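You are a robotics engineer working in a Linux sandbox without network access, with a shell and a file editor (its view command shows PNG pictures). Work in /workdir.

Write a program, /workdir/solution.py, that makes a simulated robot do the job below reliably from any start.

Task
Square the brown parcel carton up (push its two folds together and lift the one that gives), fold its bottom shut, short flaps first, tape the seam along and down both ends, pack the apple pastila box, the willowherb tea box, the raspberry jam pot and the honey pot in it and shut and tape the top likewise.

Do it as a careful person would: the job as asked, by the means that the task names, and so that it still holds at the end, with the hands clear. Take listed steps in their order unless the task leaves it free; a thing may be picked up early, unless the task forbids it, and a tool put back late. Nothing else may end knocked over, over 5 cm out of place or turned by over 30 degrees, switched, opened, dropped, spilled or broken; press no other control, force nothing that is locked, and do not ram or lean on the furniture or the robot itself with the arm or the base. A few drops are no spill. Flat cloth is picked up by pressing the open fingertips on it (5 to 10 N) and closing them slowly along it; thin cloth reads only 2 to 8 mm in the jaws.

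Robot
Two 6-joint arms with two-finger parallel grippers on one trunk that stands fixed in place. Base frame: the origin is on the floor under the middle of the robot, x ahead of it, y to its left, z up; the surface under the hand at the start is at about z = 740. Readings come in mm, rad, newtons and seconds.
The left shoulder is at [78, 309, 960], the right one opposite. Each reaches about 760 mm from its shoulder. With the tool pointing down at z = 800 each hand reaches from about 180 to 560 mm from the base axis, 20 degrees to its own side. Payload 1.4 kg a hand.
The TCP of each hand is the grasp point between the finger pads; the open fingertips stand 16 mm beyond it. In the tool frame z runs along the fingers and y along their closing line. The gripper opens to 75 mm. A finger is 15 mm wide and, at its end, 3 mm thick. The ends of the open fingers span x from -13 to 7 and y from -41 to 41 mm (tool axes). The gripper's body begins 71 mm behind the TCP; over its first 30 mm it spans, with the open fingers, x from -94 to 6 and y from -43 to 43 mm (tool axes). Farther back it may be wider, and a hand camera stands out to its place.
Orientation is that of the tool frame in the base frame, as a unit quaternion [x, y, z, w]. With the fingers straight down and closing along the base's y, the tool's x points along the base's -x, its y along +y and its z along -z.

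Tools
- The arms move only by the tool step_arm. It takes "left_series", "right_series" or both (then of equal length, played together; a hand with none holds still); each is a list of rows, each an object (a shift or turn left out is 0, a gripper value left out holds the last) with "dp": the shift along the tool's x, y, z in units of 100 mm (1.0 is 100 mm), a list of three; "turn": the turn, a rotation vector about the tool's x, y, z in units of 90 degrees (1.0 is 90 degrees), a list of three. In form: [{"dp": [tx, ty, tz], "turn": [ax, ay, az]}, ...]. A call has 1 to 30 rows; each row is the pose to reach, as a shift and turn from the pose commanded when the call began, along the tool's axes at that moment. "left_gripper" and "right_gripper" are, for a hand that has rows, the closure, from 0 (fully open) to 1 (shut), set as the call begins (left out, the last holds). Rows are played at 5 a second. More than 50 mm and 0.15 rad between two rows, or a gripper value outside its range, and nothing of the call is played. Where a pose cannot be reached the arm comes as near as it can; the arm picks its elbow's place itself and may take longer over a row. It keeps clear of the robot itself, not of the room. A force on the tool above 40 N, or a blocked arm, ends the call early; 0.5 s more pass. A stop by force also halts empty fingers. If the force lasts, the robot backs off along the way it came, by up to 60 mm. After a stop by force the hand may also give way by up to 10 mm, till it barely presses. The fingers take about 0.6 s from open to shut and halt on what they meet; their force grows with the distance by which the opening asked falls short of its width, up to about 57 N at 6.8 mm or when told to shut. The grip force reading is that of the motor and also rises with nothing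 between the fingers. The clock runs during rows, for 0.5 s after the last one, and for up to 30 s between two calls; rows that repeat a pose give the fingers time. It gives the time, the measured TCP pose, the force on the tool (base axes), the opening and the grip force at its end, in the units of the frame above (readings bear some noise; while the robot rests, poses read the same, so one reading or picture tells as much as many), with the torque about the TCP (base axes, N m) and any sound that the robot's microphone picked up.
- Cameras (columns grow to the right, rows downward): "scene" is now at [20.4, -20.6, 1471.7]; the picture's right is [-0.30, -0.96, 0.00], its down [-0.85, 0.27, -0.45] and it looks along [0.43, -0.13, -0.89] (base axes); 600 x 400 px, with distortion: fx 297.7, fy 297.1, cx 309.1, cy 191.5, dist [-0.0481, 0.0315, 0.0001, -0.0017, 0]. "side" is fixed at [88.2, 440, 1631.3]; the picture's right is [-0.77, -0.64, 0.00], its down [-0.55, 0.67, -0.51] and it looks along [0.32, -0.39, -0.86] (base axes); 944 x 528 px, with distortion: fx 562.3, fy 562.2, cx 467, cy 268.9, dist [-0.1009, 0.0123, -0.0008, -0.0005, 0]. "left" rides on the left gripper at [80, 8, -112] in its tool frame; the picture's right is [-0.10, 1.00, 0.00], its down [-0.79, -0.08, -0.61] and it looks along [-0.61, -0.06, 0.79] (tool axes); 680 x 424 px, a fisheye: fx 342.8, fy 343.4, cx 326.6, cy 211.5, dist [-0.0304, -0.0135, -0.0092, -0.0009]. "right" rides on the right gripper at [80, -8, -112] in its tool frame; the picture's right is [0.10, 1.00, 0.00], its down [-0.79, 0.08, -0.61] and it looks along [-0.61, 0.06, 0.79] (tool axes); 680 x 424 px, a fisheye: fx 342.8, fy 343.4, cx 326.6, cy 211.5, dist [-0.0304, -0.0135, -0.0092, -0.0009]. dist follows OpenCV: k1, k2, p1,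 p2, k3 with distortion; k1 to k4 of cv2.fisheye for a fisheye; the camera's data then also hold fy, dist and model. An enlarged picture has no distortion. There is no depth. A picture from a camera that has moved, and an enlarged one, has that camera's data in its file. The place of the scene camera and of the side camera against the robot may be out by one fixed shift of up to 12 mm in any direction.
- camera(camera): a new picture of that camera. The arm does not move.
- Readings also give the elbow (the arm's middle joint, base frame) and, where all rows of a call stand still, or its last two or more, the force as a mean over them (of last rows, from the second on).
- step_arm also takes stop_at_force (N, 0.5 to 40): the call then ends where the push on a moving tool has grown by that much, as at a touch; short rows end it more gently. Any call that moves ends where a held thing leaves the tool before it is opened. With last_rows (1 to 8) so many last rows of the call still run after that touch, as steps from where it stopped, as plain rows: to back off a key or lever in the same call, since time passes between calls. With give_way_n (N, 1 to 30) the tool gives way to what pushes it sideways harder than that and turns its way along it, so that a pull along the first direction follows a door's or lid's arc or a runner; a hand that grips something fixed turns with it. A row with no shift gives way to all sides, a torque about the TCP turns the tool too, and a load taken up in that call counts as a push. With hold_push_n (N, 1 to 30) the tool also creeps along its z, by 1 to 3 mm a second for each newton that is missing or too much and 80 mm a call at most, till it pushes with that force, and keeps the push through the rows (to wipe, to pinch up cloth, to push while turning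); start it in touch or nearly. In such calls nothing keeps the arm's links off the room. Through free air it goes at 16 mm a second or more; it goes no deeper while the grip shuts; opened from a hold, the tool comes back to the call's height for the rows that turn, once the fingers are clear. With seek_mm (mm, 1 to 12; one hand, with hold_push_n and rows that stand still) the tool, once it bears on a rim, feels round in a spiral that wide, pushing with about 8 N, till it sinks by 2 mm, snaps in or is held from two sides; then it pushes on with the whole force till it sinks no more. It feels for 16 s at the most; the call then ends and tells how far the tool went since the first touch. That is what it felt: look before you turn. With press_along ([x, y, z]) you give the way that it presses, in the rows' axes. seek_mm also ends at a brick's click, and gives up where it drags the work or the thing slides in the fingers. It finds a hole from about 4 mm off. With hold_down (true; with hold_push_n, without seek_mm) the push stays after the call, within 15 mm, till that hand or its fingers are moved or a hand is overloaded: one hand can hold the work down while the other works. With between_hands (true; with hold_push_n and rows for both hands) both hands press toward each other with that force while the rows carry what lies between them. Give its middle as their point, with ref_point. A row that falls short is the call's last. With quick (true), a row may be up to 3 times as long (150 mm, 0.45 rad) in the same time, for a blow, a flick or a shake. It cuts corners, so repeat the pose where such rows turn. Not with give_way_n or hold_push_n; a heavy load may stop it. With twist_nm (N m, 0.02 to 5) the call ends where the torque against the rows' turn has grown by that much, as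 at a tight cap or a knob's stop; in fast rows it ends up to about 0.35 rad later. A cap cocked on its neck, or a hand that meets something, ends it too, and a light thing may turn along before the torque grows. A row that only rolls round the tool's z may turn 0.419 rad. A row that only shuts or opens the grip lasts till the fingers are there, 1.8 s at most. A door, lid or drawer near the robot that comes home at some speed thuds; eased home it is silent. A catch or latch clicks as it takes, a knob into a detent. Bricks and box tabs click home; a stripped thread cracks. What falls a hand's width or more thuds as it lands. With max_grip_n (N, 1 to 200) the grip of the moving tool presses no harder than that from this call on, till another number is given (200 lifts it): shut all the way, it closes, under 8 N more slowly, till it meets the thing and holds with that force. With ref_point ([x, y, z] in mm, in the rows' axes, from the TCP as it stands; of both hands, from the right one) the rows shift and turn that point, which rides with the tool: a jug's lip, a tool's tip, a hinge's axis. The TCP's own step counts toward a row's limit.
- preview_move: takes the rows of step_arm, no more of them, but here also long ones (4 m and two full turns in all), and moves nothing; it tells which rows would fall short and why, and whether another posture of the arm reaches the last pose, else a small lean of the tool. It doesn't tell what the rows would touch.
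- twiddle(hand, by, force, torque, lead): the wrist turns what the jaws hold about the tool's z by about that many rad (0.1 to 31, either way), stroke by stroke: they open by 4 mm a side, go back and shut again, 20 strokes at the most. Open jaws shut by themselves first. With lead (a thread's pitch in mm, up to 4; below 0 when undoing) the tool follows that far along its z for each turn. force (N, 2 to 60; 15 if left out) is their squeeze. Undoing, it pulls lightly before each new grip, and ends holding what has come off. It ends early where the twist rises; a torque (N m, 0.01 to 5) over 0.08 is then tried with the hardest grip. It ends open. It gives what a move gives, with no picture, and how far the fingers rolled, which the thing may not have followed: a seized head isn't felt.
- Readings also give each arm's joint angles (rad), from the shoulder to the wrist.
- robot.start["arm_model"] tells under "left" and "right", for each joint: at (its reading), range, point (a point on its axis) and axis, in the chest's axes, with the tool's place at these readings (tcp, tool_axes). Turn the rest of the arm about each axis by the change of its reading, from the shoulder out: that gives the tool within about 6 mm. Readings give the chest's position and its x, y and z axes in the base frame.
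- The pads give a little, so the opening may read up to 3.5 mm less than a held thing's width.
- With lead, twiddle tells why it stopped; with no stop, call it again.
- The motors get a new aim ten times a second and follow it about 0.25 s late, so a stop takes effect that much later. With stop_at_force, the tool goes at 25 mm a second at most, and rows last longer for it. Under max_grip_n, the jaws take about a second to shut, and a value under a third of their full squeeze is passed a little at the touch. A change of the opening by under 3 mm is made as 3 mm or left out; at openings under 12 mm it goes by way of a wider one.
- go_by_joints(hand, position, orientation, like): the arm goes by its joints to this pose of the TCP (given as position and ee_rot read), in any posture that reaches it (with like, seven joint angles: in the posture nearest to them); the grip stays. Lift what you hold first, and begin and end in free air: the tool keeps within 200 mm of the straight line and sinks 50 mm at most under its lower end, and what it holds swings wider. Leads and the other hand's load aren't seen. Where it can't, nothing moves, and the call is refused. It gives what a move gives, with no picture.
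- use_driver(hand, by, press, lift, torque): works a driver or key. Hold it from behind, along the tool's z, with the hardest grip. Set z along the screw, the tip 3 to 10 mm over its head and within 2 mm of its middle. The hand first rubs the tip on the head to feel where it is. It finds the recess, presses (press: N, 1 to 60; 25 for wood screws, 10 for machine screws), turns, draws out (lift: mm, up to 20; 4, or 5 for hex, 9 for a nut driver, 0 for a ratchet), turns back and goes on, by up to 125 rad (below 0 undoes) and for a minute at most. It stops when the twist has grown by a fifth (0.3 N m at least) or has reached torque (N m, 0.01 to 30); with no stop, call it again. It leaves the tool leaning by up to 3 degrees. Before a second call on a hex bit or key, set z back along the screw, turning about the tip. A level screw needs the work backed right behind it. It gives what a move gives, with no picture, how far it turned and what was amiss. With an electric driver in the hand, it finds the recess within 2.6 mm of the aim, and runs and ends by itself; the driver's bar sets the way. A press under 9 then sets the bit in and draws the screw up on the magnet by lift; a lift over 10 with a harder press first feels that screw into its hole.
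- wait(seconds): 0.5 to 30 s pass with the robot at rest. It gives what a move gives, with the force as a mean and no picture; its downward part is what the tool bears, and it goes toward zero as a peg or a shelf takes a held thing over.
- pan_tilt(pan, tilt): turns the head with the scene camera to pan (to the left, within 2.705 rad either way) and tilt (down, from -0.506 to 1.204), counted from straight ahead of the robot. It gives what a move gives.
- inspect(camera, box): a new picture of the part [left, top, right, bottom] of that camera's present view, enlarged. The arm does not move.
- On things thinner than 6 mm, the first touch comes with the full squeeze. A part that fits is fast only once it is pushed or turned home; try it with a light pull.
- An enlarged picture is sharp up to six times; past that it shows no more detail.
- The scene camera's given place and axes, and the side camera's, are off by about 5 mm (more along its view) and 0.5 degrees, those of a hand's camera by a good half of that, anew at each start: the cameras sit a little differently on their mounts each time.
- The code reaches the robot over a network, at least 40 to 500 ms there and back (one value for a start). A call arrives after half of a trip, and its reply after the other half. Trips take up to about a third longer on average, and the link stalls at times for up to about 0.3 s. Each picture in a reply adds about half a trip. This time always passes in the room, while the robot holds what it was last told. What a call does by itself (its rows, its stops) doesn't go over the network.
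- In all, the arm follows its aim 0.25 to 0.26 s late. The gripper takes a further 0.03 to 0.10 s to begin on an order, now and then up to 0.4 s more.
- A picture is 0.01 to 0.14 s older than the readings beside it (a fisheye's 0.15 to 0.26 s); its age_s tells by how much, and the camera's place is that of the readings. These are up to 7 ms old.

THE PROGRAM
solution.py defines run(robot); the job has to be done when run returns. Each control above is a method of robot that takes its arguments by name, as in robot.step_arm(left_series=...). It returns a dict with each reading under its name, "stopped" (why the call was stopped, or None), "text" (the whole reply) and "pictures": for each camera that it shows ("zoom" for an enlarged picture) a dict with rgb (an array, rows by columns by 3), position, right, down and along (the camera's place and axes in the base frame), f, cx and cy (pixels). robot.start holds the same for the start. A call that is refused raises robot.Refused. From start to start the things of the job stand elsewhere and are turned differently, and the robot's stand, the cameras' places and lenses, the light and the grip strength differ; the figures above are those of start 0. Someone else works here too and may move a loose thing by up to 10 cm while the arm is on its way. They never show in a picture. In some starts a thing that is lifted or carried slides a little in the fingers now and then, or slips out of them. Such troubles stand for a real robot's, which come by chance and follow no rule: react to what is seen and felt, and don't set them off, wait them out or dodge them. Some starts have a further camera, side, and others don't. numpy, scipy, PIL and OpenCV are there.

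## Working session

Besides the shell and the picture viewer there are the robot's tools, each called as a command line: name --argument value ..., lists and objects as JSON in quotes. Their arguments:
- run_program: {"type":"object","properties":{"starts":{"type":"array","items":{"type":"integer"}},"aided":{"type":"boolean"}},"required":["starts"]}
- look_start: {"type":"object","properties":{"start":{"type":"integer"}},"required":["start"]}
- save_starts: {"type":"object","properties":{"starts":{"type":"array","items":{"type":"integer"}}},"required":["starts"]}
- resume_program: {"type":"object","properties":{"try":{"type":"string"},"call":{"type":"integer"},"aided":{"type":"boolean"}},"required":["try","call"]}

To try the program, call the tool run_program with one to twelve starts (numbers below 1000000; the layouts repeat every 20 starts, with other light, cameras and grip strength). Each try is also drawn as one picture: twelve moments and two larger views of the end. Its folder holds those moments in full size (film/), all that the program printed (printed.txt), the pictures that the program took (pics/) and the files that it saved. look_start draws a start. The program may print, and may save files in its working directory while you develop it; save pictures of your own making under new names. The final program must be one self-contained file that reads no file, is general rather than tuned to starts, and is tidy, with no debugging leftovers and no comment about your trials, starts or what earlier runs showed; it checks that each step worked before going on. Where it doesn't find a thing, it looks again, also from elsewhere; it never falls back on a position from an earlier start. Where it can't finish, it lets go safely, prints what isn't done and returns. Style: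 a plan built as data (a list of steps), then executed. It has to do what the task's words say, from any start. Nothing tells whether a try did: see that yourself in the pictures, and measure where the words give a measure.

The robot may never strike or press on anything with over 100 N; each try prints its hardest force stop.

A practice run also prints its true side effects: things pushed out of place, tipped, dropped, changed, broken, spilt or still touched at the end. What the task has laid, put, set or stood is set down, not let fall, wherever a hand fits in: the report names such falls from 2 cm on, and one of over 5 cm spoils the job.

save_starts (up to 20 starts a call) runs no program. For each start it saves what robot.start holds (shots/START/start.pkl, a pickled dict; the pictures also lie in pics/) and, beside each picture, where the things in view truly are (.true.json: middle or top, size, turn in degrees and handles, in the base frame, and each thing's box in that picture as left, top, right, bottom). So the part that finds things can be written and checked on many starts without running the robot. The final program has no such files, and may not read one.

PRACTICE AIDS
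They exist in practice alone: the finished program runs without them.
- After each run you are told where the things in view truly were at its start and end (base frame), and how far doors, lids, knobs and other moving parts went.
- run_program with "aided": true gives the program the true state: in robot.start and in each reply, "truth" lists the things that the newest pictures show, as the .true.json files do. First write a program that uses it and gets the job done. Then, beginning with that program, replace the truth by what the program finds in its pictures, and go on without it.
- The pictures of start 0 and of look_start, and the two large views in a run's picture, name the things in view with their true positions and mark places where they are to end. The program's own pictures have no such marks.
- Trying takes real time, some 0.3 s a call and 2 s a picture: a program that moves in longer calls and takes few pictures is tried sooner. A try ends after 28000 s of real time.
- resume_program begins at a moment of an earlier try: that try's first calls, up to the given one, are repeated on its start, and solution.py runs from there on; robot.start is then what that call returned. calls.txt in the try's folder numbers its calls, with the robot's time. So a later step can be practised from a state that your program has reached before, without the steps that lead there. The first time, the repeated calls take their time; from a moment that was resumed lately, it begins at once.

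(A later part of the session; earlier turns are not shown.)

```bash
cd /workdir && wc -l src/*.py && cat src/a_arms.py
```

```text
  372 src/a_arms.py
  177 src/b_things.py
  286 src/c_see.py
  824 src/d_job.py
   99 src/z_dev.py
 1758 total
"""Make up a parcel carton with two arms, pack four goods in it and tape it shut.

Lengths are in mm, angles in degrees and forces in newtons, all in the base frame, unless a
name says otherwise. The job is the list PLAN at the end of the file; run() executes it.
"""
import re
from contextlib import suppress
from dataclasses import dataclass, field, replace
from functools import partial

import cv2
import numpy as np
from scipy import ndimage, signal
from scipy.spatial.transform import Rotation

TABLE = 740.0
X, Y, Z = np.eye(3)
HANDS = ("left", "right")


class Trouble(Exception):
    """A step did not come out as it should."""


def check(condition, complaint):
    if not condition:
        raise Trouble(complaint)


# ---------------------------------------------------------------- geometry


def vec(*values):
    return np.array(values, float)


def unit(v):
    return v / np.linalg.norm(v)


def cos_sin(angle):
    return np.cos(np.radians(angle)), np.sin(np.radians(angle))


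def wrap(angle, period=360):
    return (angle + period / 2) % period - period / 2


def turn(axis, angle):
    return cv2.Rodrigues(unit(axis) * np.radians(angle))[0]


def rotvec(R):
    return Rotation.from_matrix(R).as_rotvec()


def heading(yaw, pitch, roll=0):
    """Tool axes for fingers that head along yaw, are pitched down and rolled about themselves."""
    return turn(Z, yaw) @ turn(Y, pitch + 90) @ turn(Z, roll)


@dataclass
class Place:
    """An upright frame on the table: x away from the robot, y to its left when yaw is 0."""
    x: float
    y: float
    yaw: float = 0.0

    @property
    def R(self):
        return turn(Z, self.yaw)

    def at(self, x=0.0, y=0.0, z=0.0):
        return vec(self.x, self.y, TABLE) + self.R @ vec(x, y, z)

    def local(self, point):
        return self.R.T @ (point - self.at())

    def moved(self, x, y, yaw=0.0):
        return Place(self.x + x, self.y + y, self.yaw + yaw)

    def near(self, other, distance, angle):
        return (np.hypot(self.x - other.x, self.y - other.y) < distance
                and abs(wrap(self.yaw - other.yaw)) < angle)


# ---------------------------------------------------------------- arms

SHOULDER = {"left": vec(60, 300, 960), "right": vec(60, -300, 960)}
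UPPER_ARM, FOREARM, FOREARM_BEND = 264.0, np.hypot(245, 60), np.arctan2(60, 245)
WRIST_TO_TCP = vec(44, 0, 166.3)
JOINT_LOW = vec(-2.57, -1.52, 0.05, -1.52, 0.05, -2.04)
JOINT_HIGH = vec(2.57, 2.04, 3.04, 1.52, 3.09, 2.04)
STIFFNESS = vec(80, 80, 80, 10, 10, 10)               # N m per rad
FRICTION = vec(0.3, 0.85, 0.85, 0.09, 0.07, 0.05)     # N m
FINGERTIP = vec(0, 0, 16)


@dataclass
class Goal:
    """A pose of the TCP, with the force and torque (N, N m) that the tool is to exert there."""
    p: np.ndarray
    R: np.ndarray
    wrench: np.ndarray = field(default_factory=lambda: np.zeros(6))

    @property
    def tip(self):
        return self.p + self.R @ FINGERTIP

    @property
    def slack(self):
        return Goal(self.p, self.R)

    @property
    def inverse(self):
        return Goal(-self.R.T @ self.p, self.R.T)

    def __matmul__(self, other):
        return Goal(self.p + self.R @ other.p, self.R @ other.R)

    def pushing(self, force, at=None):
        lever = ((self.tip if at is None else at) - self.p) / 1000
        return Goal(self.p, self.R, self.wrench + np.r_[force, np.cross(lever, force)])

    def shifted(self, shift):
        return Goal(self.p + shift, self.R, self.wrench)

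    def toward(self, other, share):
        R = self.R @ Rotation.from_rotvec(rotvec(self.R.T @ other.R) * share).as_matrix()
        return Goal(self.p + (other.p - self.p) * share, R,
                    self.wrench + (other.wrench - self.wrench) * share)

    def rows_to(self, other, step):
        """How many rows the way to the other pose takes, as a real number."""
        return max(np.linalg.norm(other.p - self.p) / step,
                   np.linalg.norm(rotvec(self.R.T @ other.R)) / 0.14)


def tip_at(point, R, spot=FINGERTIP):
    """The goal that puts a spot of the tool on a point."""
    return Goal(point - R @ spot, R)


def small_motion(values, about=0 * Z):
    """A shift (three values) and a turn (three more) about a point, as a pose."""
    R = cv2.Rodrigues(np.radians(values[3:]))[0]
    return Goal(about + values[:3] - R @ about, R)


def solve_joints(hand, goal):
    """Joint angles (rad) for a pose, and the room (rad) that is left to the arm's limits."""
    wrist = goal.p - goal.R @ WRIST_TO_TCP - SHOULDER[hand]
    azimuth = np.arctan2(wrist[1], wrist[0])
    out = vec(np.cos(azimuth), np.sin(azimuth), 0)
    fingers = goal.R[:, 2]
    pitch = np.arctan2(-fingers[2], fingers @ out)
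    yaw = np.arccos(np.clip(fingers[1] * out[0] - fingers[0] * out[1], -1, 1))
    unrolled = -np.cos(pitch) * Z - np.sin(pitch) * out
    roll = np.arctan2(-unrolled @ goal.R[:, 1], unrolled @ goal.R[:, 0])
    ahead, up = wrist @ out - 20 - 74 * np.cos(pitch), wrist[2] + 74 * np.sin(pitch)
    slack = 510 - np.hypot(ahead, up)
    span = np.clip(510 - slack, 60, 510)
    rise = np.arctan2(up, ahead) + np.arccos(
        (UPPER_ARM ** 2 + span ** 2 - FOREARM ** 2) / (2 * UPPER_ARM * span))
    droop = FOREARM_BEND - np.arctan2(up - UPPER_ARM * np.sin(rise), ahead - UPPER_ARM * np.cos(rise))
    q = vec(azimuth, np.pi / 2 - rise, droop + rise, pitch - droop, yaw, roll)
    return q, min((q - JOINT_LOW).min(), (JOINT_HIGH - q).min(), slack / 100)


def joints(hand, goal):
    return solve_joints(hand, goal)[0]


def room(hand, goal):
    return solve_joints(hand, goal)[1]


def links(hand, q):
    """Where the shoulder, the elbow, the cuff and the wrist of an arm are."""
    out = vec(np.cos(q[0]), np.sin(q[0]), 0)
    slopes = vec(np.pi / 2, q[1], q[1] + q[2] - FOREARM_BEND, q[1:4].sum())[:, None]
    lengths = vec(20, UPPER_ARM, FOREARM, 74)[:, None]
    return SHOULDER[hand] + np.cumsum(lengths * (np.sin(slopes) * out + np.cos(slopes) * Z), 0)


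def pose_of(hand, q):
    azimuth, pitch, yaw, roll = np.degrees([q[0], q[1:4].sum() - np.pi / 2, q[4], q[5]])
    R = heading(azimuth, pitch) @ turn(X, yaw - 90) @ turn(Z, roll)
    return Goal(links(hand, q)[-1] + R @ WRIST_TO_TCP, R)


def jacobian(hand, q):
    """The shift (m) and turn (rad) of the TCP for each rad of each joint."""
    tool, points, across = pose_of(hand, q), links(hand, q), vec(-np.sin(q[0]), np.cos(q[0]), 0)
    axes = np.array([Z, across, across, across, tool.R @ vec(np.cos(q[5]), -np.sin(q[5]), 0), tool.R @ Z])
    levers = tool.p - np.vstack([SHOULDER[hand], points, points[-1]])
    return np.hstack([np.cross(axes, levers / 1000), axes]).T


class Skew:
    """How an arm truly stands. It droops and the zeros of its joints are off; beyond that the
    joints give the tool one more shift and turn, as far as about ten degrees of theirs allow.
    The values are the six zeros, then how far off a hand is that points down ahead of its base."""

    def __init__(self, hand, values=np.zeros(12)):
        self.hand, self.zeros = hand, values[:6]
        ahead = Goal(SHOULDER[hand] + vec(300, 0, -100), heading(0, 90))
        back = ahead.p - pose_of(hand, self.drooping(joints(hand, ahead))).p
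        self.base = small_motion(values[6:], ahead.p) @ Goal(back, np.eye(3))

    def drooping(self, q):
        pitch = q[1:4].sum() - np.pi / 2
        droop = vec(0, 0.45 * np.sin(q[1]), 0, 0.85 * np.cos(pitch), 0.43 * np.sin(pitch) * np.cos(q[4]), 0)
        return q + np.radians(self.zeros + droop)

    def true_angles(self, motor_angles):
        q = self.drooping(motor_angles)
        tool = pose_of(self.hand, q)
        motion = np.r_[((self.base @ tool).p - tool.p) / 1000, rotvec(self.base.R)]
        more = np.linalg.lstsq(jacobian(self.hand, q), motion, rcond=None)[0]
        return q + more / max(np.abs(more).max() / np.radians(9.5), 1)

    def true(self, read):
        return pose_of(self.hand, self.true_angles(joints(self.hand, read)))

    def motor_angles(self, true):
        wanted = joints(self.hand, true)
        q = 2 * wanted - self.drooping(wanted)
        for share in (1, 0.8, 0.8, 0.8):
            q = q + share * (wanted - self.true_angles(q))
        return q


class Arms:
    """Moves the soft arms. Each command leads its goal by what the joints give under the
    wanted push and under their own friction, and by a trim that takes out what is left."""

    def __init__(self, robot):
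        self.robot, self.reading = robot, robot.start
        self.skew = {hand: Skew(hand) for hand in HANDS}
        self.goal = {hand: self.read_pose(hand) for hand in HANDS}
        self.command = dict(self.goal)
        self.drag = {hand: np.zeros(6) for hand in HANDS}
        self.trim = {hand: np.zeros(6) for hand in HANDS}
        self.adrift = {}                              # the way out for each hand that has fallen short
        self.heard = ""

    def pose(self, hand):
        return self.skew[hand].true(self.read_pose(hand))

    def read_pose(self, hand):
        return Goal(vec(*self.reading[hand + "_position"]),
                    Rotation.from_quat(self.reading[hand + "_ee_rot"]).as_matrix())

    def opening(self, hand):
        return self.reading[hand + "_opening"]

    def wait(self, seconds):
        self.reading = self.robot.wait(seconds=seconds)

    def miss(self, hand):
        return np.linalg.norm(self.goal[hand].tip - self.pose(hand).tip)

    def move(self, left=None, right=None, within=32, **options):
        """Go straight through the goals of each hand, both in step, and end that near the last."""
        ways = {hand: way if isinstance(way, list) else [way]
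                for hand, way in zip(HANDS, (left, right)) if way is not None}
        self.follow(dict(ways), **options)
        self.check_arrival({hand: way[-1] for hand, way in ways.items()}, within)

    def check_arrival(self, ends, within):
        check(not self.reading["stopped"], f"a move was stopped ({self.reading['stopped']})")
        for hand, end in ends.items():
            check(np.linalg.norm(end.tip - self.pose(hand).tip) < within, f"the {hand} hand is held up")

    def follow(self, ways, step=40, jaws=None, hold=0, **options):
        """Play the rows for these ways. False if that ended early."""
        for hand in jaws or {}:
            ways.setdefault(hand, [self.goal[hand]])
        for hand in ways.keys() & self.adrift.keys():
            self.anchor(hand)
        rows = []
        for leg in range(max(map(len, ways.values()))):
            begin = dict(self.goal)
            end = {hand: way[min(leg, len(way) - 1)] for hand, way in ways.items()}
            count = int(max(begin[hand].rows_to(end[hand], step) for hand in ways)) + 1
            for k in range(1, count + 1):
                last = rows[-1] if rows else self.command
                row = {hand: self.lead(hand, begin[hand].toward(end[hand], k / count)) for hand in ways}
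                parts = int(max(last[hand].rows_to(row[hand], min(step + 15, 49)) for hand in ways)) + 1
                rows += [{hand: last[hand].toward(row[hand], j / parts) for hand in ways}
                         for j in range(1, parts + 1)]
        rows += rows[-1:] * hold
        for hand, opening in (jaws or {}).items():
            options[hand + "_gripper"] = 1 - opening / 75
        return all(self.play(rows[first:first + 30], options) for first in range(0, len(rows), 30))

    def lead(self, hand, goal):
        """Take this goal as the hand's next one and give the command for it."""
        q = joints(hand, goal)
        self.drag[hand] = np.clip(self.drag[hand] + (q - joints(hand, self.goal[hand])) / 0.004, -1, 1)
        self.goal[hand] = goal
        torque = FRICTION * self.drag[hand]
        if goal.wrench.any():
            torque = torque + jacobian(hand, q).T @ goal.wrench
        q = self.skew[hand].motor_angles(goal) + torque / STIFFNESS + self.trim[hand]
        return pose_of(hand, np.clip(q, JOINT_LOW, JOINT_HIGH))

    def play(self, rows, options):
        series = {}
        for hand in rows[0]:
            begin = self.command[hand]
            series[hand + "_series"] = [
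                {"dp": (begin.R.T @ (row[hand].p - begin.p) / 100).tolist(),
                 "turn": (rotvec(begin.R.T @ row[hand].R) / (np.pi / 2)).tolist()} for row in rows]
        self.reading = self.robot.step_arm(**series, **options)
        self.heard += self.reading.get("heard") or ""
        stopped = self.reading["stopped"]
        short = re.search(r"(\w+) hand out of reach\D*(\d+)(?:.*?short by ([\d.]+))?", self.reading["text"])
        if not stopped and not short:
            self.command.update(rows[-1])
            return True
        for hand in rows[0]:
            self.goal[hand], self.drag[hand], self.trim[hand] = self.pose(hand), np.zeros(6), np.zeros(6)
            if stopped:
                self.command[hand] = self.read_pose(hand)
            else:
                before, last = (row[hand] for row in [self.command, *rows][:int(short[2]) + 1][-2:])
                missing = float(short[3] or 0) * (hand == short[1])
                self.command[hand] = last.toward(before, min(missing / (np.linalg.norm(last.p - before.p) + 0.1), 1))
                self.adrift[hand] = 18 * X * (hand == short[1] and "robot's body" in self.reading["text"])
        return False

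    def anchor(self, hand):
        """After a row that fell short the command is known only roughly: set it outright."""
        for shift in (self.adrift[hand], 10 * Z, 10 * X):
            pose = self.read_pose(hand).shifted(shift)
            with suppress(self.robot.Refused):
                self.reading = self.robot.go_by_joints(
                    hand=hand, position=pose.p.tolist(), orientation=self.reading[hand + "_ee_rot"],
                    like=self.reading[hand + "_joint angles"])
                self.command[hand], self.goal[hand] = pose, self.skew[hand].true(pose)
                del self.adrift[hand]
                return

    def swing(self, left=None, right=None, **options):
        """Go through free air by the joints."""
        ends = {hand: goal for hand, goal in zip(HANDS, (left, right)) if goal is not None}
        for _ in range(2):
            spans = {hand: (joints(hand, self.goal[hand]), joints(hand, end)) for hand, end in ends.items()}
            count = int(max(np.abs(b - a).max() for a, b in spans.values()) / 0.35) + 1
            ways = {}
            for hand, (a, b) in spans.items():
                self.trim[hand] = np.zeros(6)
                ways[hand] = [replace(pose_of(hand, a + (b - a) * share),
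                                      wrench=self.goal[hand].toward(ends[hand], share).wrench)
                              for share in np.arange(1, count + 1) / count]
            if self.follow(ways, **options) or self.reading["stopped"]:
                break
        self.check_arrival(ends, 40)

    def reach(self, left=None, right=None, **options):
        """Move, then take out what the hands have fallen short by."""
        self.move(left, right, within=45, **options)
        for allowed in (2.5, 5):
            off = {hand: self.goal[hand] for hand, way in zip(HANDS, (left, right))
                   if way is not None and self.miss(hand) > allowed}
            for hand, goal in off.items():
                lag = joints(hand, goal) - joints(hand, self.pose(hand))
                self.trim[hand] = np.clip(self.trim[hand] + 0.8 * lag, -0.06, 0.06)
            if off:
                self.move(**off, within=20)
```

```bash
cd /workdir && cat src/b_things.py && cat mk.sh final.sh
```

```text
# ---------------------------------------------------------------- shapes
# A shape is an array of boxes; a box is four rows: its middle and its three edges.

def block(middle, size):
    return np.array([[middle, *np.diag(size)]], float)


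def drum(middle, radius, height, sides=20):
    plank = block(0 * Z, (2 * radius, 2 * radius * np.tan(np.pi / sides), height))
    return np.vstack([placed(plank, middle, turn(Z, a)) for a in np.arange(0, 180, 360 / sides)])


def bar(begin, end, thickness):
    across = unit(np.cross(end - begin, vec(0.01, 0.02, 1))) * thickness
    along = unit(end - begin)
    return np.array([[(begin + end) / 2, end - begin + along * thickness, across, np.cross(along, across)]])


def placed(shape, p, R):
    shape = shape @ R.T
    shape[:, 0] += p
    return shape


def first_hit(eye, rays, shape):
    """How far along each ray the shape is met, in lengths of that ray; infinite for a miss."""
    into_box = np.linalg.inv(shape[:, 1:]).transpose(0, 2, 1)
    start = (into_box @ (eye - shape[:, 0])[..., None]).astype(np.float32)
    slowness = 1 / (into_box @ rays.T + 1e-12).astype(np.float32)
    middle, half = -start * slowness, np.abs(slowness) / 2
    enter, leave = (middle - half).max(1), (middle + half).min(1)
    return np.where((enter < leave) & (enter > 0), enter, np.inf).min(0)


def arm_shape(hand, pose, opening):
    """A generous hull of an arm, for what it hides in a picture."""
    _, elbow, cuff, wrist = links(hand, joints(hand, pose))
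    parts = [((-44, 0, -130), (86, 86, 120)), ((-44, 0, -78), (112, 125, 40)), ((48, 0, -119), (106, 44, 34))]
    for side in (-1, 1):
        parts += [((x, side * (opening / 2 + y), z), size) for x, y, z, size in (
            (-4, 2, 8, (30, 14, 26)), (-18, 6, -14, (58, 24, 22)), (-44, 14, -45, (110, 42, 42)))]
    tool = placed(np.vstack([block(*part) for part in parts]), pose.p, pose.R)
    return np.vstack([bar(SHOULDER[hand], elbow, 90), bar(elbow + 35 * Z, cuff, 95), bar(cuff, wrist, 80), tool])


# ---------------------------------------------------------------- the things

LENGTH, WIDTH, FLAP, CARD = 200.0, 140.0, 70.5, 3.5
SHORT_HINGE, LONG_HINGE = 47.0, 50.5                  # from the middle of the walls
MIDDLE_HEIGHT = {"": 73.0, "bottom": 121.0, "top": 54.0}      # of the walls, with that end up
BOARD, TAB = 8.0, 52.0                                # the goods' board; the tape down each end
# How the upper left, right, far and near flap rest as they are folded one by one; 90 is shut.
FOLDS = ((0, 0, 0, 0), (56, 0, 0, 0), (56, 54, 0, 0), (84, 87, 42, 0), (85, 86, 42, 42), (90, 90, 90, 90))


@dataclass
class Carton:
    """Lying, the place is the middle of the wall on the table; standing, that of the footprint."""
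    place: Place
    end_up: str = ""                                  # "" while it lies, "bottom" or "top"
    corner: float = 2.0                               # the angle at its folds, 90 when square
    flaps: tuple = FOLDS[0]
    taped: bool = False                               # its bottom, the far end if it lies again
    name, colour, turns, least_fit = "carton", "brown", range(-36, 37, 9), 0.62

    def at(self, x=0.0, y=0.0, z=0.0):
        """A point of the standing carton, z counted from its shut upper face."""
        return self.place.at(x, y, MIDDLE_HEIGHT[self.end_up] + LONG_HINGE + CARD + z)

    @property
    def spread(self):
        """How unsure its place, its corner and its flaps are."""
        return vec(30, 30, 10, 8 if self.corner > 5 and not self.taped else 0.1,
                   *[8 if 12 < flap < 80 else 1.5 if self.end_up and flap < 80 else 0.2 for flap in self.flaps])

    @property
    def square(self):
        return self.corner > 82

    @property
    def other_states(self):
        """What else it may look like after a step has gone wrong."""
        if self.end_up:
            states = [replace(self, corner=90, flaps=flaps) for flaps in FOLDS]
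            return states + [replace(state, end_up="") for state in states[:1 if self.taped else 3]]
        standing = replace(self, end_up="top" if self.taped else "bottom", corner=90)
        if self.taped:
            return [standing, replace(standing, end_up="bottom", flaps=FOLDS[-1], taped=False)]
        return [standing] + [replace(self, corner=corner) for corner in (2, 15, 30, 45, 60, 75, 90)]

    def varied(self, by):
        return replace(self, place=self.place.moved(*by[:3]), corner=self.corner + by[3],
                       flaps=tuple(self.flaps + by[4:]))

    @property
    def shape(self):
        c, s = cos_sin(self.corner)
        along, across = LENGTH * Y, WIDTH * vec(0, -c, s)
        walls = ((along / 2, across, SHORT_HINGE), (-along / 2, -across, SHORT_HINGE),
                 (across / 2, -along, LONG_HINGE), (-across / 2, along, LONG_HINGE))
        boxes = []
        for (middle, edge, hinge), flap in zip(walls, self.flaps):
            out = unit(vec(0, edge[2], -edge[1]))
            boxes.append([middle + out * CARD / 2, edge + 2 * unit(edge), 2 * hinge * X, out * CARD])
            for end, angle in ((-X, flap), (X, 90 * self.taped)):
                c, s = cos_sin(angle)
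                reach, face = (end * c - out * s) * FLAP, (out * c + end * s) * CARD
                boxes.append([middle + end * hinge + (reach + face) / 2, edge - 4 * unit(edge), reach, face])
        if self.end_up:
            return placed(np.array(boxes), self.place.at(z=MIDDLE_HEIGHT[self.end_up]), self.place.R @ turn(Y, 90))
        return placed(np.array(boxes), self.place.at(*(across / 2 + CARD * Z)), self.place.R)


@dataclass
class Solid:
    """A rigid thing on the table."""
    place: Place
    spread, least_fit = vec(30, 30, 10), 0.45

    def varied(self, by):
        return replace(self, place=self.place.moved(*by))

    @property
    def shape(self):
        return placed(self.own_shape, self.place.at(), self.place.R)


class Gun(Solid):
    """The tape gun's own frame has x toward its nose and z up while it lies on its side plate."""
    name, colour, turns, least_fit = "tape gun", "orange", range(-60, 61, 10), 0.48
    own_shape = np.vstack([drum(vec(35.5, 7.5, 29), 55, 48), block((-83.5, -17.3, 29), (140, 22, 30)),
                           placed(block(0 * Z, (120, 3, 48)), vec(108, -9, 29), turn(Z, -60)),
                           placed(block(0 * Z, (20, 16, 44)), vec(143, -45, 27), turn(Z, -70))])


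GUN_WEIGHT, HANDLE_WIDTH = 4.2, 22.0
GUN_HULL = np.vstack([block((68, 0, 29), (190, 145, 74)), block((-90, -17, 29), (140, 40, 46))])
GUN_HUB = drum(vec(35.5, 7.5, 53), 37.4, 1, 36)
GUN_MASS_CENTRE, ROLLER = vec(10, -10, 29), vec(141.5, -50.5, 29)
HANDLE_MIDDLE, HANDLE_NECK = vec(-80, -17.3, 24), vec(-46, -17.3, 24)


@dataclass
class Good(Solid):
    name: str
    colour: str
    size: tuple                                       # between the jaws, along them, height
    grip_height: float
    squeeze: float
    weight: float
    slot: tuple                                       # x and y of its foot in the carton
    hand_yaw: float                                   # of the hand in the carton
    lean: tuple                                       # of the hand toward x and y there

    @property
    def round(self):
        return self.size[0] == self.size[1]

    @property
    def turns(self):
        return [0] if self.round else range(-90, 90, 10)

    @property
    def own_shape(self):
        """All of a box; of a pot, the lid that bears its colour."""
        if self.round:
            return drum(Z * (BOARD + self.size[2] - 6), self.size[0] / 2, 12)
        return block(Z * (BOARD + self.size[2] / 2), self.size)


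GOODS_AREA = Place(480, 100)                          # where the search for the goods begins
PASTILA = Good(GOODS_AREA, "apple pastila box", "pink", (45, 110, 35), 36, 12, 1.0, (-38, 39), -90, (13, -12))
TEA = Good(GOODS_AREA, "willowherb tea box", "green", (45, 75, 70), 54, 12, 0.6, (36, 50), -90, (-12, -8))
JAM = Good(GOODS_AREA, "raspberry jam pot", "red", (52, 52, 74), 65, 25, 1.9, (-35, -64), 0, (0, 12))
HONEY = Good(GOODS_AREA, "honey pot", "yellow", (52, 52, 74), 65, 25, 1.9, (35, -64), -180, (0, 12))
#!/bin/bash
# mk.sh eyes(truth|see) stop [run step] ; extra patch file in $EXTRA
cd /workdir; cat src/a_arms.py src/b_things.py src/c_$1.py src/d_job.py src/z_dev.py $EXTRA > solution.py
if [ -n "$3" ]; then echo "RESUME=('$3',$4)" >> solution.py; grep -h -m1 "=== $4 " runs/$3*/log.txt; ls -d runs/$3*; else echo "RESUME=None" >> solution.py; fi
echo "STOP=${2:-99}" >> solution.py; python3 -m py_compile solution.py
#!/bin/bash
cd /workdir; cat src/a_arms.py src/b_things.py src/c_see.py src/d_job.py | grep -v '# DEV' > solution.py; python3 -m py_compile solution.py; wc -l solution.py; md5sum solution.py; date
```

```bash
cd /workdir && cat src/c_see.py
```

```text
# ---------------------------------------------------------------- seeing

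def colour_map(rgb, colour):
    """How much each pixel looks like a thing of that colour, from 0 to 1."""
    rgb = cv2.GaussianBlur(rgb.astype(np.float32), (0, 0), 0.8)
    pixels = rgb[::5, ::5].reshape(-1, 3)
    tint = (pixels[:, 0] - pixels[:, 2]) / (pixels[:, 0] + pixels[:, 2] + 30)
    grey = np.median(np.vstack([pixels[(tint > -0.11) & (tint < 0.04) & (pixels[:, 1] > 75)], [[130] * 3] * 300]), 0)
    r, g, b = np.moveaxis(rgb * grey.mean() / grey, 2, 0)

    def ramp(value, low, high):
        return np.clip((value - low) / (high - low), 0, 1)

    def above(one, other, low, high):
        return ramp((one - other) / (one + other + 30), low, high)

    glare, burnt_red = min(1.75 * grey.mean(), 240), ramp(rgb[..., 0], 238, 253)
    washed_out = burnt_red.mean() > 0.18
    white = ramp(rgb.min(2), 0.8 * glare, glare) * (not washed_out)
    if colour == "brown":
        likeness = np.maximum(above(r, b, 0.04, 0.17), burnt_red * washed_out)
    elif colour == "orange":
        likeness = np.maximum(above(r, b, 0.05, 0.22), white * above(r, b, -0.02, 0.01))
    elif colour == "red":
        likeness = above(r, g, 0.1, 0.3) * above(r, b, 0.1, 0.28)
    elif colour == "crimson":
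        likeness = above((r + b) / 2, g, 0.03, 0.11)
    elif colour == "yellow":
        likeness = above(np.minimum(r, g), b, 0.15, 0.35)
    elif colour == "green":
        likeness = np.maximum(above(g, np.maximum(r, b), 0, 0.07), white / 2)
    else:
        likeness = np.maximum(above((r + b) / 2, g, 0.01, 0.05) * above(r, b, 0.3, 0.22), white / 2)
    return cv2.morphologyEx(likeness.astype(np.float32), cv2.MORPH_CLOSE, np.ones((5, 5)))


class View:
    """A picture and the pose of its camera. A coarse grid of rays tells what is hidden in it."""
    CELL = 5

    def __init__(self, picture, correction=small_motion(np.zeros(6))):
        self.rgb = picture["rgb"]
        self.focus = vec(picture["f"], picture.get("fy", picture["f"]))
        self.centre = vec(picture["cx"], picture["cy"])
        self.fisheye = [*picture["dist"][::-1], 1] if picture.get("model") == "fisheye" else None
        axes = Rotation.from_matrix(np.c_[picture["right"], picture["down"], picture["along"]])
        self.pose = correction @ Goal(vec(*picture["position"]), axes.as_matrix())
        self.cells = np.s_[self.CELL // 2::self.CELL, self.CELL // 2::self.CELL]
        self.grid = np.dstack(np.indices(self.rgb.shape[:2])[::-1])[self.cells]
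        self.hidden = np.zeros(self.grid.shape[:2], bool)

    def project(self, points, pose=None):
        pose = pose or self.pose
        local = (np.atleast_2d(points) - pose.p) @ pose.R
        scale = 1 / local[:, 2]
        if self.fisheye:
            radius = np.hypot(local[:, 0], local[:, 1]) + 1e-9
            angle = np.arctan2(radius, local[:, 2])
            scale = angle * np.polyval(self.fisheye, np.minimum(angle, 1.3) ** 2) / radius
        return local[:, :2] * scale[:, None] * self.focus + self.centre

    def rays(self, pixels):
        plane = (np.reshape(pixels, (-1, 2)) - self.centre) / self.focus
        radius = np.hypot(*plane.T) + 1e-9
        angle = np.arctan(radius)
        if self.fisheye:
            angles = np.linspace(0, 1.4, 60)
            angle = np.interp(radius, angles * np.polyval(self.fisheye, angles ** 2), angles)
        return np.c_[plane * (np.sin(angle) / radius)[:, None], np.cos(angle)] @ self.pose.R.T

    def depth(self, shape):
        return first_hit(self.pose.p, self.rays(self.grid), shape).reshape(self.hidden.shape)

    def hide(self, shape, before=np.inf):
        self.hidden |= self.depth(shape) < before

    def colour(self, colour):
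        """The colour's map, with no number where the picture is hidden."""
        hidden = cv2.resize(self.hidden.astype(np.uint8), self.rgb.shape[1::-1], interpolation=cv2.INTER_NEAREST)
        return np.where(hidden, np.nan, colour_map(self.rgb, colour))


def sample(image, pixels):
    return ndimage.map_coordinates(image, [pixels[..., 1], pixels[..., 0]], order=1, cval=np.nan)


class Outline:
    """Points on a shape's outline, each matched to the edge of its colour within so many pixels."""

    def __init__(self, view, pose, colour, shape, reach):
        box, axis = np.nonzero(np.linalg.norm(shape[:, 1:], axis=2) > CARD + 1)
        counts = (np.linalg.norm(shape[box, 1 + axis], axis=1) / 7).astype(int) + 1
        along = np.concatenate([(np.arange(n) + 0.5) / n - 0.5 for n in counts])
        box, axis = (np.tile(np.repeat(index, counts), 4) for index in (box, axis))
        spot = np.vstack([np.c_[along, np.tile(corner, (len(along), 1))]
                          for corner in ((-0.5, -0.5), (-0.5, 0.5), (0.5, -0.5), (0.5, 0.5))])
        self.box, self.spot = box, np.take_along_axis(spot, (np.arange(3) - axis[:, None]) % 3, 1)
        points, edges = self.points(shape), shape[box, 1 + axis]
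        aside = np.cross(points - pose.p, edges)
        aside *= 0.3 / np.linalg.norm(aside, axis=1, keepdims=True)
        free = [np.isinf(first_hit(pose.p, points + sign * aside - pose.p, shape)) for sign in (1, -1)]
        pixels = view.project(points, pose)
        normals = (view.project(points + edges / 1000, pose) - pixels)[:, ::-1] * (-1, 1)
        normals *= np.where(free[0], 1, -1)[:, None] / np.linalg.norm(normals, axis=1, keepdims=True)
        rim = free[0] != free[1]
        seen = np.flatnonzero(rim & np.isfinite(sample(colour, pixels + 5 * normals)
                                                + sample(colour, pixels - 5 * normals)))
        steps = np.arange(-reach - 3, reach + 3.1, 1 / 3)
        profiles = sample(colour, pixels[seen, None] + normals[seen, None] * steps[:, None])
        drops = np.nan_to_num(-ndimage.gaussian_filter1d(profiles, 3.6, order=1, truncate=2.5))[:, 9:-9]
        drops *= 1 - 0.4 * (steps[9:-9] / reach) ** 2
        sharp = drops.max(1) > 0.022
        kept = seen[sharp]
        self.box, self.spot, self.normals = box[kept], self.spot[kept], normals[kept]
        self.targets = pixels[kept] + self.normals * steps[9:-9][drops.argmax(1)[sharp], None]
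        self.view, self.count, self.seen = view, rim.sum(), len(seen)

    def points(self, shape):
        return shape[self.box, 0] + np.einsum("ni,nij->nj", self.spot, shape[self.box, 1:])

    def misses(self, shape, pose):
        return ((self.view.project(self.points(shape), pose) - self.targets) * self.normals).sum(1)


def fit(views, colour, scene, spread, reaches=(24, 16, 10, 6, 4, 4)):
    """Vary scene(values), a shape and the views' poses, till its outlines lie on the colour's edges.
    Gives the values and, for each view, the shares of the outline that are in sight and that fit."""
    maps, values = [view.colour(colour) for view in views], np.zeros(len(spread))
    for reach in reaches:
        shape, poses = scene(values * spread)
        outlines = [Outline(*sight, shape, reach) for sight in zip(views, poses, maps)]

        def misses(at):
            shape, poses = scene(at * spread)
            return [outline.misses(shape, pose) for outline, pose in zip(outlines, poses)]

        miss, step = np.concatenate(misses(values)), 0 * values
        slopes = np.array([np.concatenate(misses(values + e / 100)) - miss for e in np.eye(len(values))]) * 100
        for scale in reach * vec(1 / 2, 1 / 3, 1 / 4, 1 / 5, 1 / 5):
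            weighted = slopes / (scale ** 2 + (miss + step @ slopes) ** 2) / 2
            step = -np.linalg.solve(weighted @ slopes.T + np.eye(len(values)), weighted @ miss + values)
        values = values + step
    in_sight = [outline.seen / max(outline.count, 1) for outline in outlines]
    fitting = [(np.abs(miss) < 2.5).sum() / max(outline.seen, 1) for outline, miss in zip(outlines, misses(values))]
    return values * spread, np.array(in_sight), np.array(fitting)


def search(view, thing):
    """The thing moved to where it covers most of its colour and has least of it round about."""
    colour = np.nan_to_num(cv2.blur(view.colour(thing.colour), (view.CELL,) * 2)[view.cells], nan=0.2)
    for turns in (thing.turns, [t for t in thing.turns if abs(t) < 25]):
        trials = []
        for yaw in turns:
            trial = replace(thing, place=thing.place.moved(0, 0, yaw))
            inside = np.isfinite(view.depth(trial.shape))
            pattern = 2.5 * inside - 1.5 * ndimage.binary_dilation(inside, iterations=3)
            scores = signal.correlate(colour - 0.2, pattern, method="fft")
            cell = np.unravel_index(scores.argmax(), scores.shape) - vec(*inside.shape) + 1
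            middle = trial.shape[:, 0].mean(0)
            ray = view.rays(view.project(middle) + cell[::-1] * view.CELL)[0]
            shift = view.pose.p + ray * (middle[2] - view.pose.p[2]) / min(ray[2], -0.1) - middle
            trials.append((scores.max(), replace(trial, place=trial.place.moved(*shift[:2]))))
        thing = max(trials, key=lambda trial: trial[0])[1]
    return thing


def match(view, thing, doubt):
    """The share of its outline that fits where the thing fits best, and the thing there. The
    camera may be farther off or nearer by the doubt."""
    def scene(by):
        return guess.varied(by[1:]).shape, [view.pose.shifted(view.pose.R[:, 2] * by[0])]

    best = (0.0, None)
    for searching, least_in_sight in ((False, 0.15), (True, 0.25)):
        guess = search(view, thing) if searching else thing
        by, (in_sight,), (fitting,) = fit([view], thing.colour, scene, np.r_[doubt, guess.spread])
        found = guess.varied(by[1:])
        filling = view.colour(thing.colour)[view.cells][np.isfinite(view.depth(found.shape))]
        if in_sight > least_in_sight and (filling > 0.7).sum() > 0.03 * len(filling) and fitting > best[0] + 0.06:
            best = (fitting, found)
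        if best[0] > 0.8:
            break
    return best


def shows_tape(view, carton, spots):
    """Whether the carton is more orange at each (y, z) of its middle plane than beside it."""
    red, _, blue = np.moveaxis(cv2.blur(view.rgb.astype(np.float32), (5, 5)), 2, 0)
    near, middle, far = (sample(np.log((red + 5) / (blue + 5)), view.project([carton.at(x, *spot) for spot in spots]))
                         for x in (-42, 0, 42))
    print('tape', I(100 * near), I(100 * middle), I(100 * far))  # DEV
    return all(middle > np.fmin(near, far) + 0.13)


class Eyes:
    """Finds things by their outlines. The head is turned once and then stays as it is."""
    SCENE_SPREAD = vec(10, 10, 10, 0.5, 0.5, 0.5)
    MOUNT_SPREAD = vec(2.5, 2.5, 2.5, 0.25, 0.25, 0.25)
    SKEW_SPREAD = vec(0.4, 0.5, 0.5, 2.2, 1.5, 1.8, 2.5, 2.5, 3, 0.3, 1, 0.1)

    def __init__(self, robot, arms):
        self.robot, self.arms = robot, arms
        self.mount = {camera: small_motion(np.zeros(6)) for camera in HANDS + ("scene",)}
        self.in_hand = dict.fromkeys(HANDS)           # shapes in the tool's frame
        self.overview, self.doubt = None, 15.0

    def face_the_table(self):
        self.robot.pan_tilt(pan=-0.42, tilt=0.92)
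        self.overview = View(self.robot.camera(camera="scene")["pictures"]["scene"])

    def close_up(self, point, radius):
        """An enlarged picture from the head of what lies within the radius of a point."""
        half = radius * self.overview.focus / ((point - self.overview.pose.p) @ self.overview.pose.R[:, 2])
        half = np.minimum(half, len(self.overview.rgb) / 2 - 1)
        middle = np.clip(self.overview.project(point)[0], half, self.overview.rgb.shape[1::-1] - half)
        reply = self.robot.inspect(camera="scene", box=[int(v) for v in (*(middle - half), *(middle + half))])
        return self.without_arms(View(reply["pictures"]["zoom"], self.mount["scene"]))

    def from_hand(self, hand):
        correction = self.arms.pose(hand) @ self.mount[hand] @ self.arms.read_pose(hand).inverse
        return self.without_arms(View(self.robot.camera(camera=hand)["pictures"][hand], correction))

    def without_arms(self, view):
        for hand in HANDS:
            pose = self.arms.pose(hand)
            view.hide(arm_shape(hand, pose, self.arms.opening(hand)))
            if self.in_hand[hand] is not None:
                view.hide(placed(self.in_hand[hand], pose.p, pose.R))
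        return view

    def find(self, thing, margin=60, view=None, others=(), or_else=()):
        """The thing as it is seen within the margin of where it is thought to be, or None.
        Other states that it may be in are taken if they fit better."""
        shape = thing.shape
        middle = shape[:, 0].mean(0)
        size = (np.linalg.norm(shape[:, 0] - middle, axis=1) + np.linalg.norm(shape[:, 1], axis=1) / 3).max()
        view = view or self.close_up(middle, size + margin)
        for other in others:
            view.hide(other.shape, np.linalg.norm(middle - view.pose.p))
        matches = [match(view, state, self.doubt) for state in (thing, *or_else)]
        fitting, found = matches[np.argmax([fitting - 0.015 * (k > 0) for k, (fitting, _) in enumerate(matches)])]
        return found if fitting > thing.least_fit else None

    def find_held(self, hand, shape, colour, seats, spread):
        """The pose of a held shape in the tool's frame, or None. It is near one of the seats, as
        near as the spread says for x, y, z and a swing about the jaws' line."""
        self.in_hand[hand] = None
        view, tool, trials = self.from_hand(hand), self.arms.pose(hand), []

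        def slid(by):
            return small_motion(np.r_[by[:3], 0, by[3], 0]) @ seat

        def scene(by):
            return placed(shape, slid(by).p, slid(by).R), [tool.inverse @ view.pose]

        for seat in seats:
            by, (in_sight,), (fitting,) = fit([view], colour, scene, spread, (40, 30, 20, 12, 8, 6))
            trials.append((fitting * (in_sight > 0.08) - 0.03 * len(trials), slid(by)))
        fitting, found = max(trials, key=lambda trial: trial[0])
        return found if fitting > 0.45 else None

    def calibrate(self, carton, overhead, shots):
        """Learn the errors of arms and cameras from pictures of the flat carton: one from the
        head, and some as (hand, its pose as read, view)."""
        spreads = [vec(30, 30, 5), self.SCENE_SPREAD] + [self.MOUNT_SPREAD] * 2 + [self.SKEW_SPREAD] * 2

        def errors(values):
            place, scene, *rest = np.split(values, np.cumsum([len(spread) for spread in spreads])[:-1])
            mount = {hand: small_motion(part) for hand, part in zip(HANDS, rest[:2])}
            return (replace(carton, place=carton.place.moved(*place)),
                    dict(mount, scene=small_motion(scene, overhead.pose.p)),
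                    {hand: Skew(hand, part) for hand, part in zip(HANDS, rest[2:])})

        def scene(values):
            flat, mount, skew = errors(values)
            return flat.shape, [mount["scene"] @ overhead.pose] + [
                skew[hand].true(read) @ mount[hand] @ read.inverse @ view.pose for hand, read, view in shots]

        values, _, fitting = fit([overhead] + [view for _, _, view in shots], carton.colour, scene,
                                 np.concatenate(spreads), (45, 35, 24, 16, 10, 6, 4, 3, 3))
        check(min(fitting[0], *fitting[1:].reshape(len(HANDS), -1).mean(1)) > 0.45,
              "the pictures of the flat carton do not agree")
        (flat, self.mount, self.arms.skew), self.doubt = errors(values), 0.0
        return flat
```

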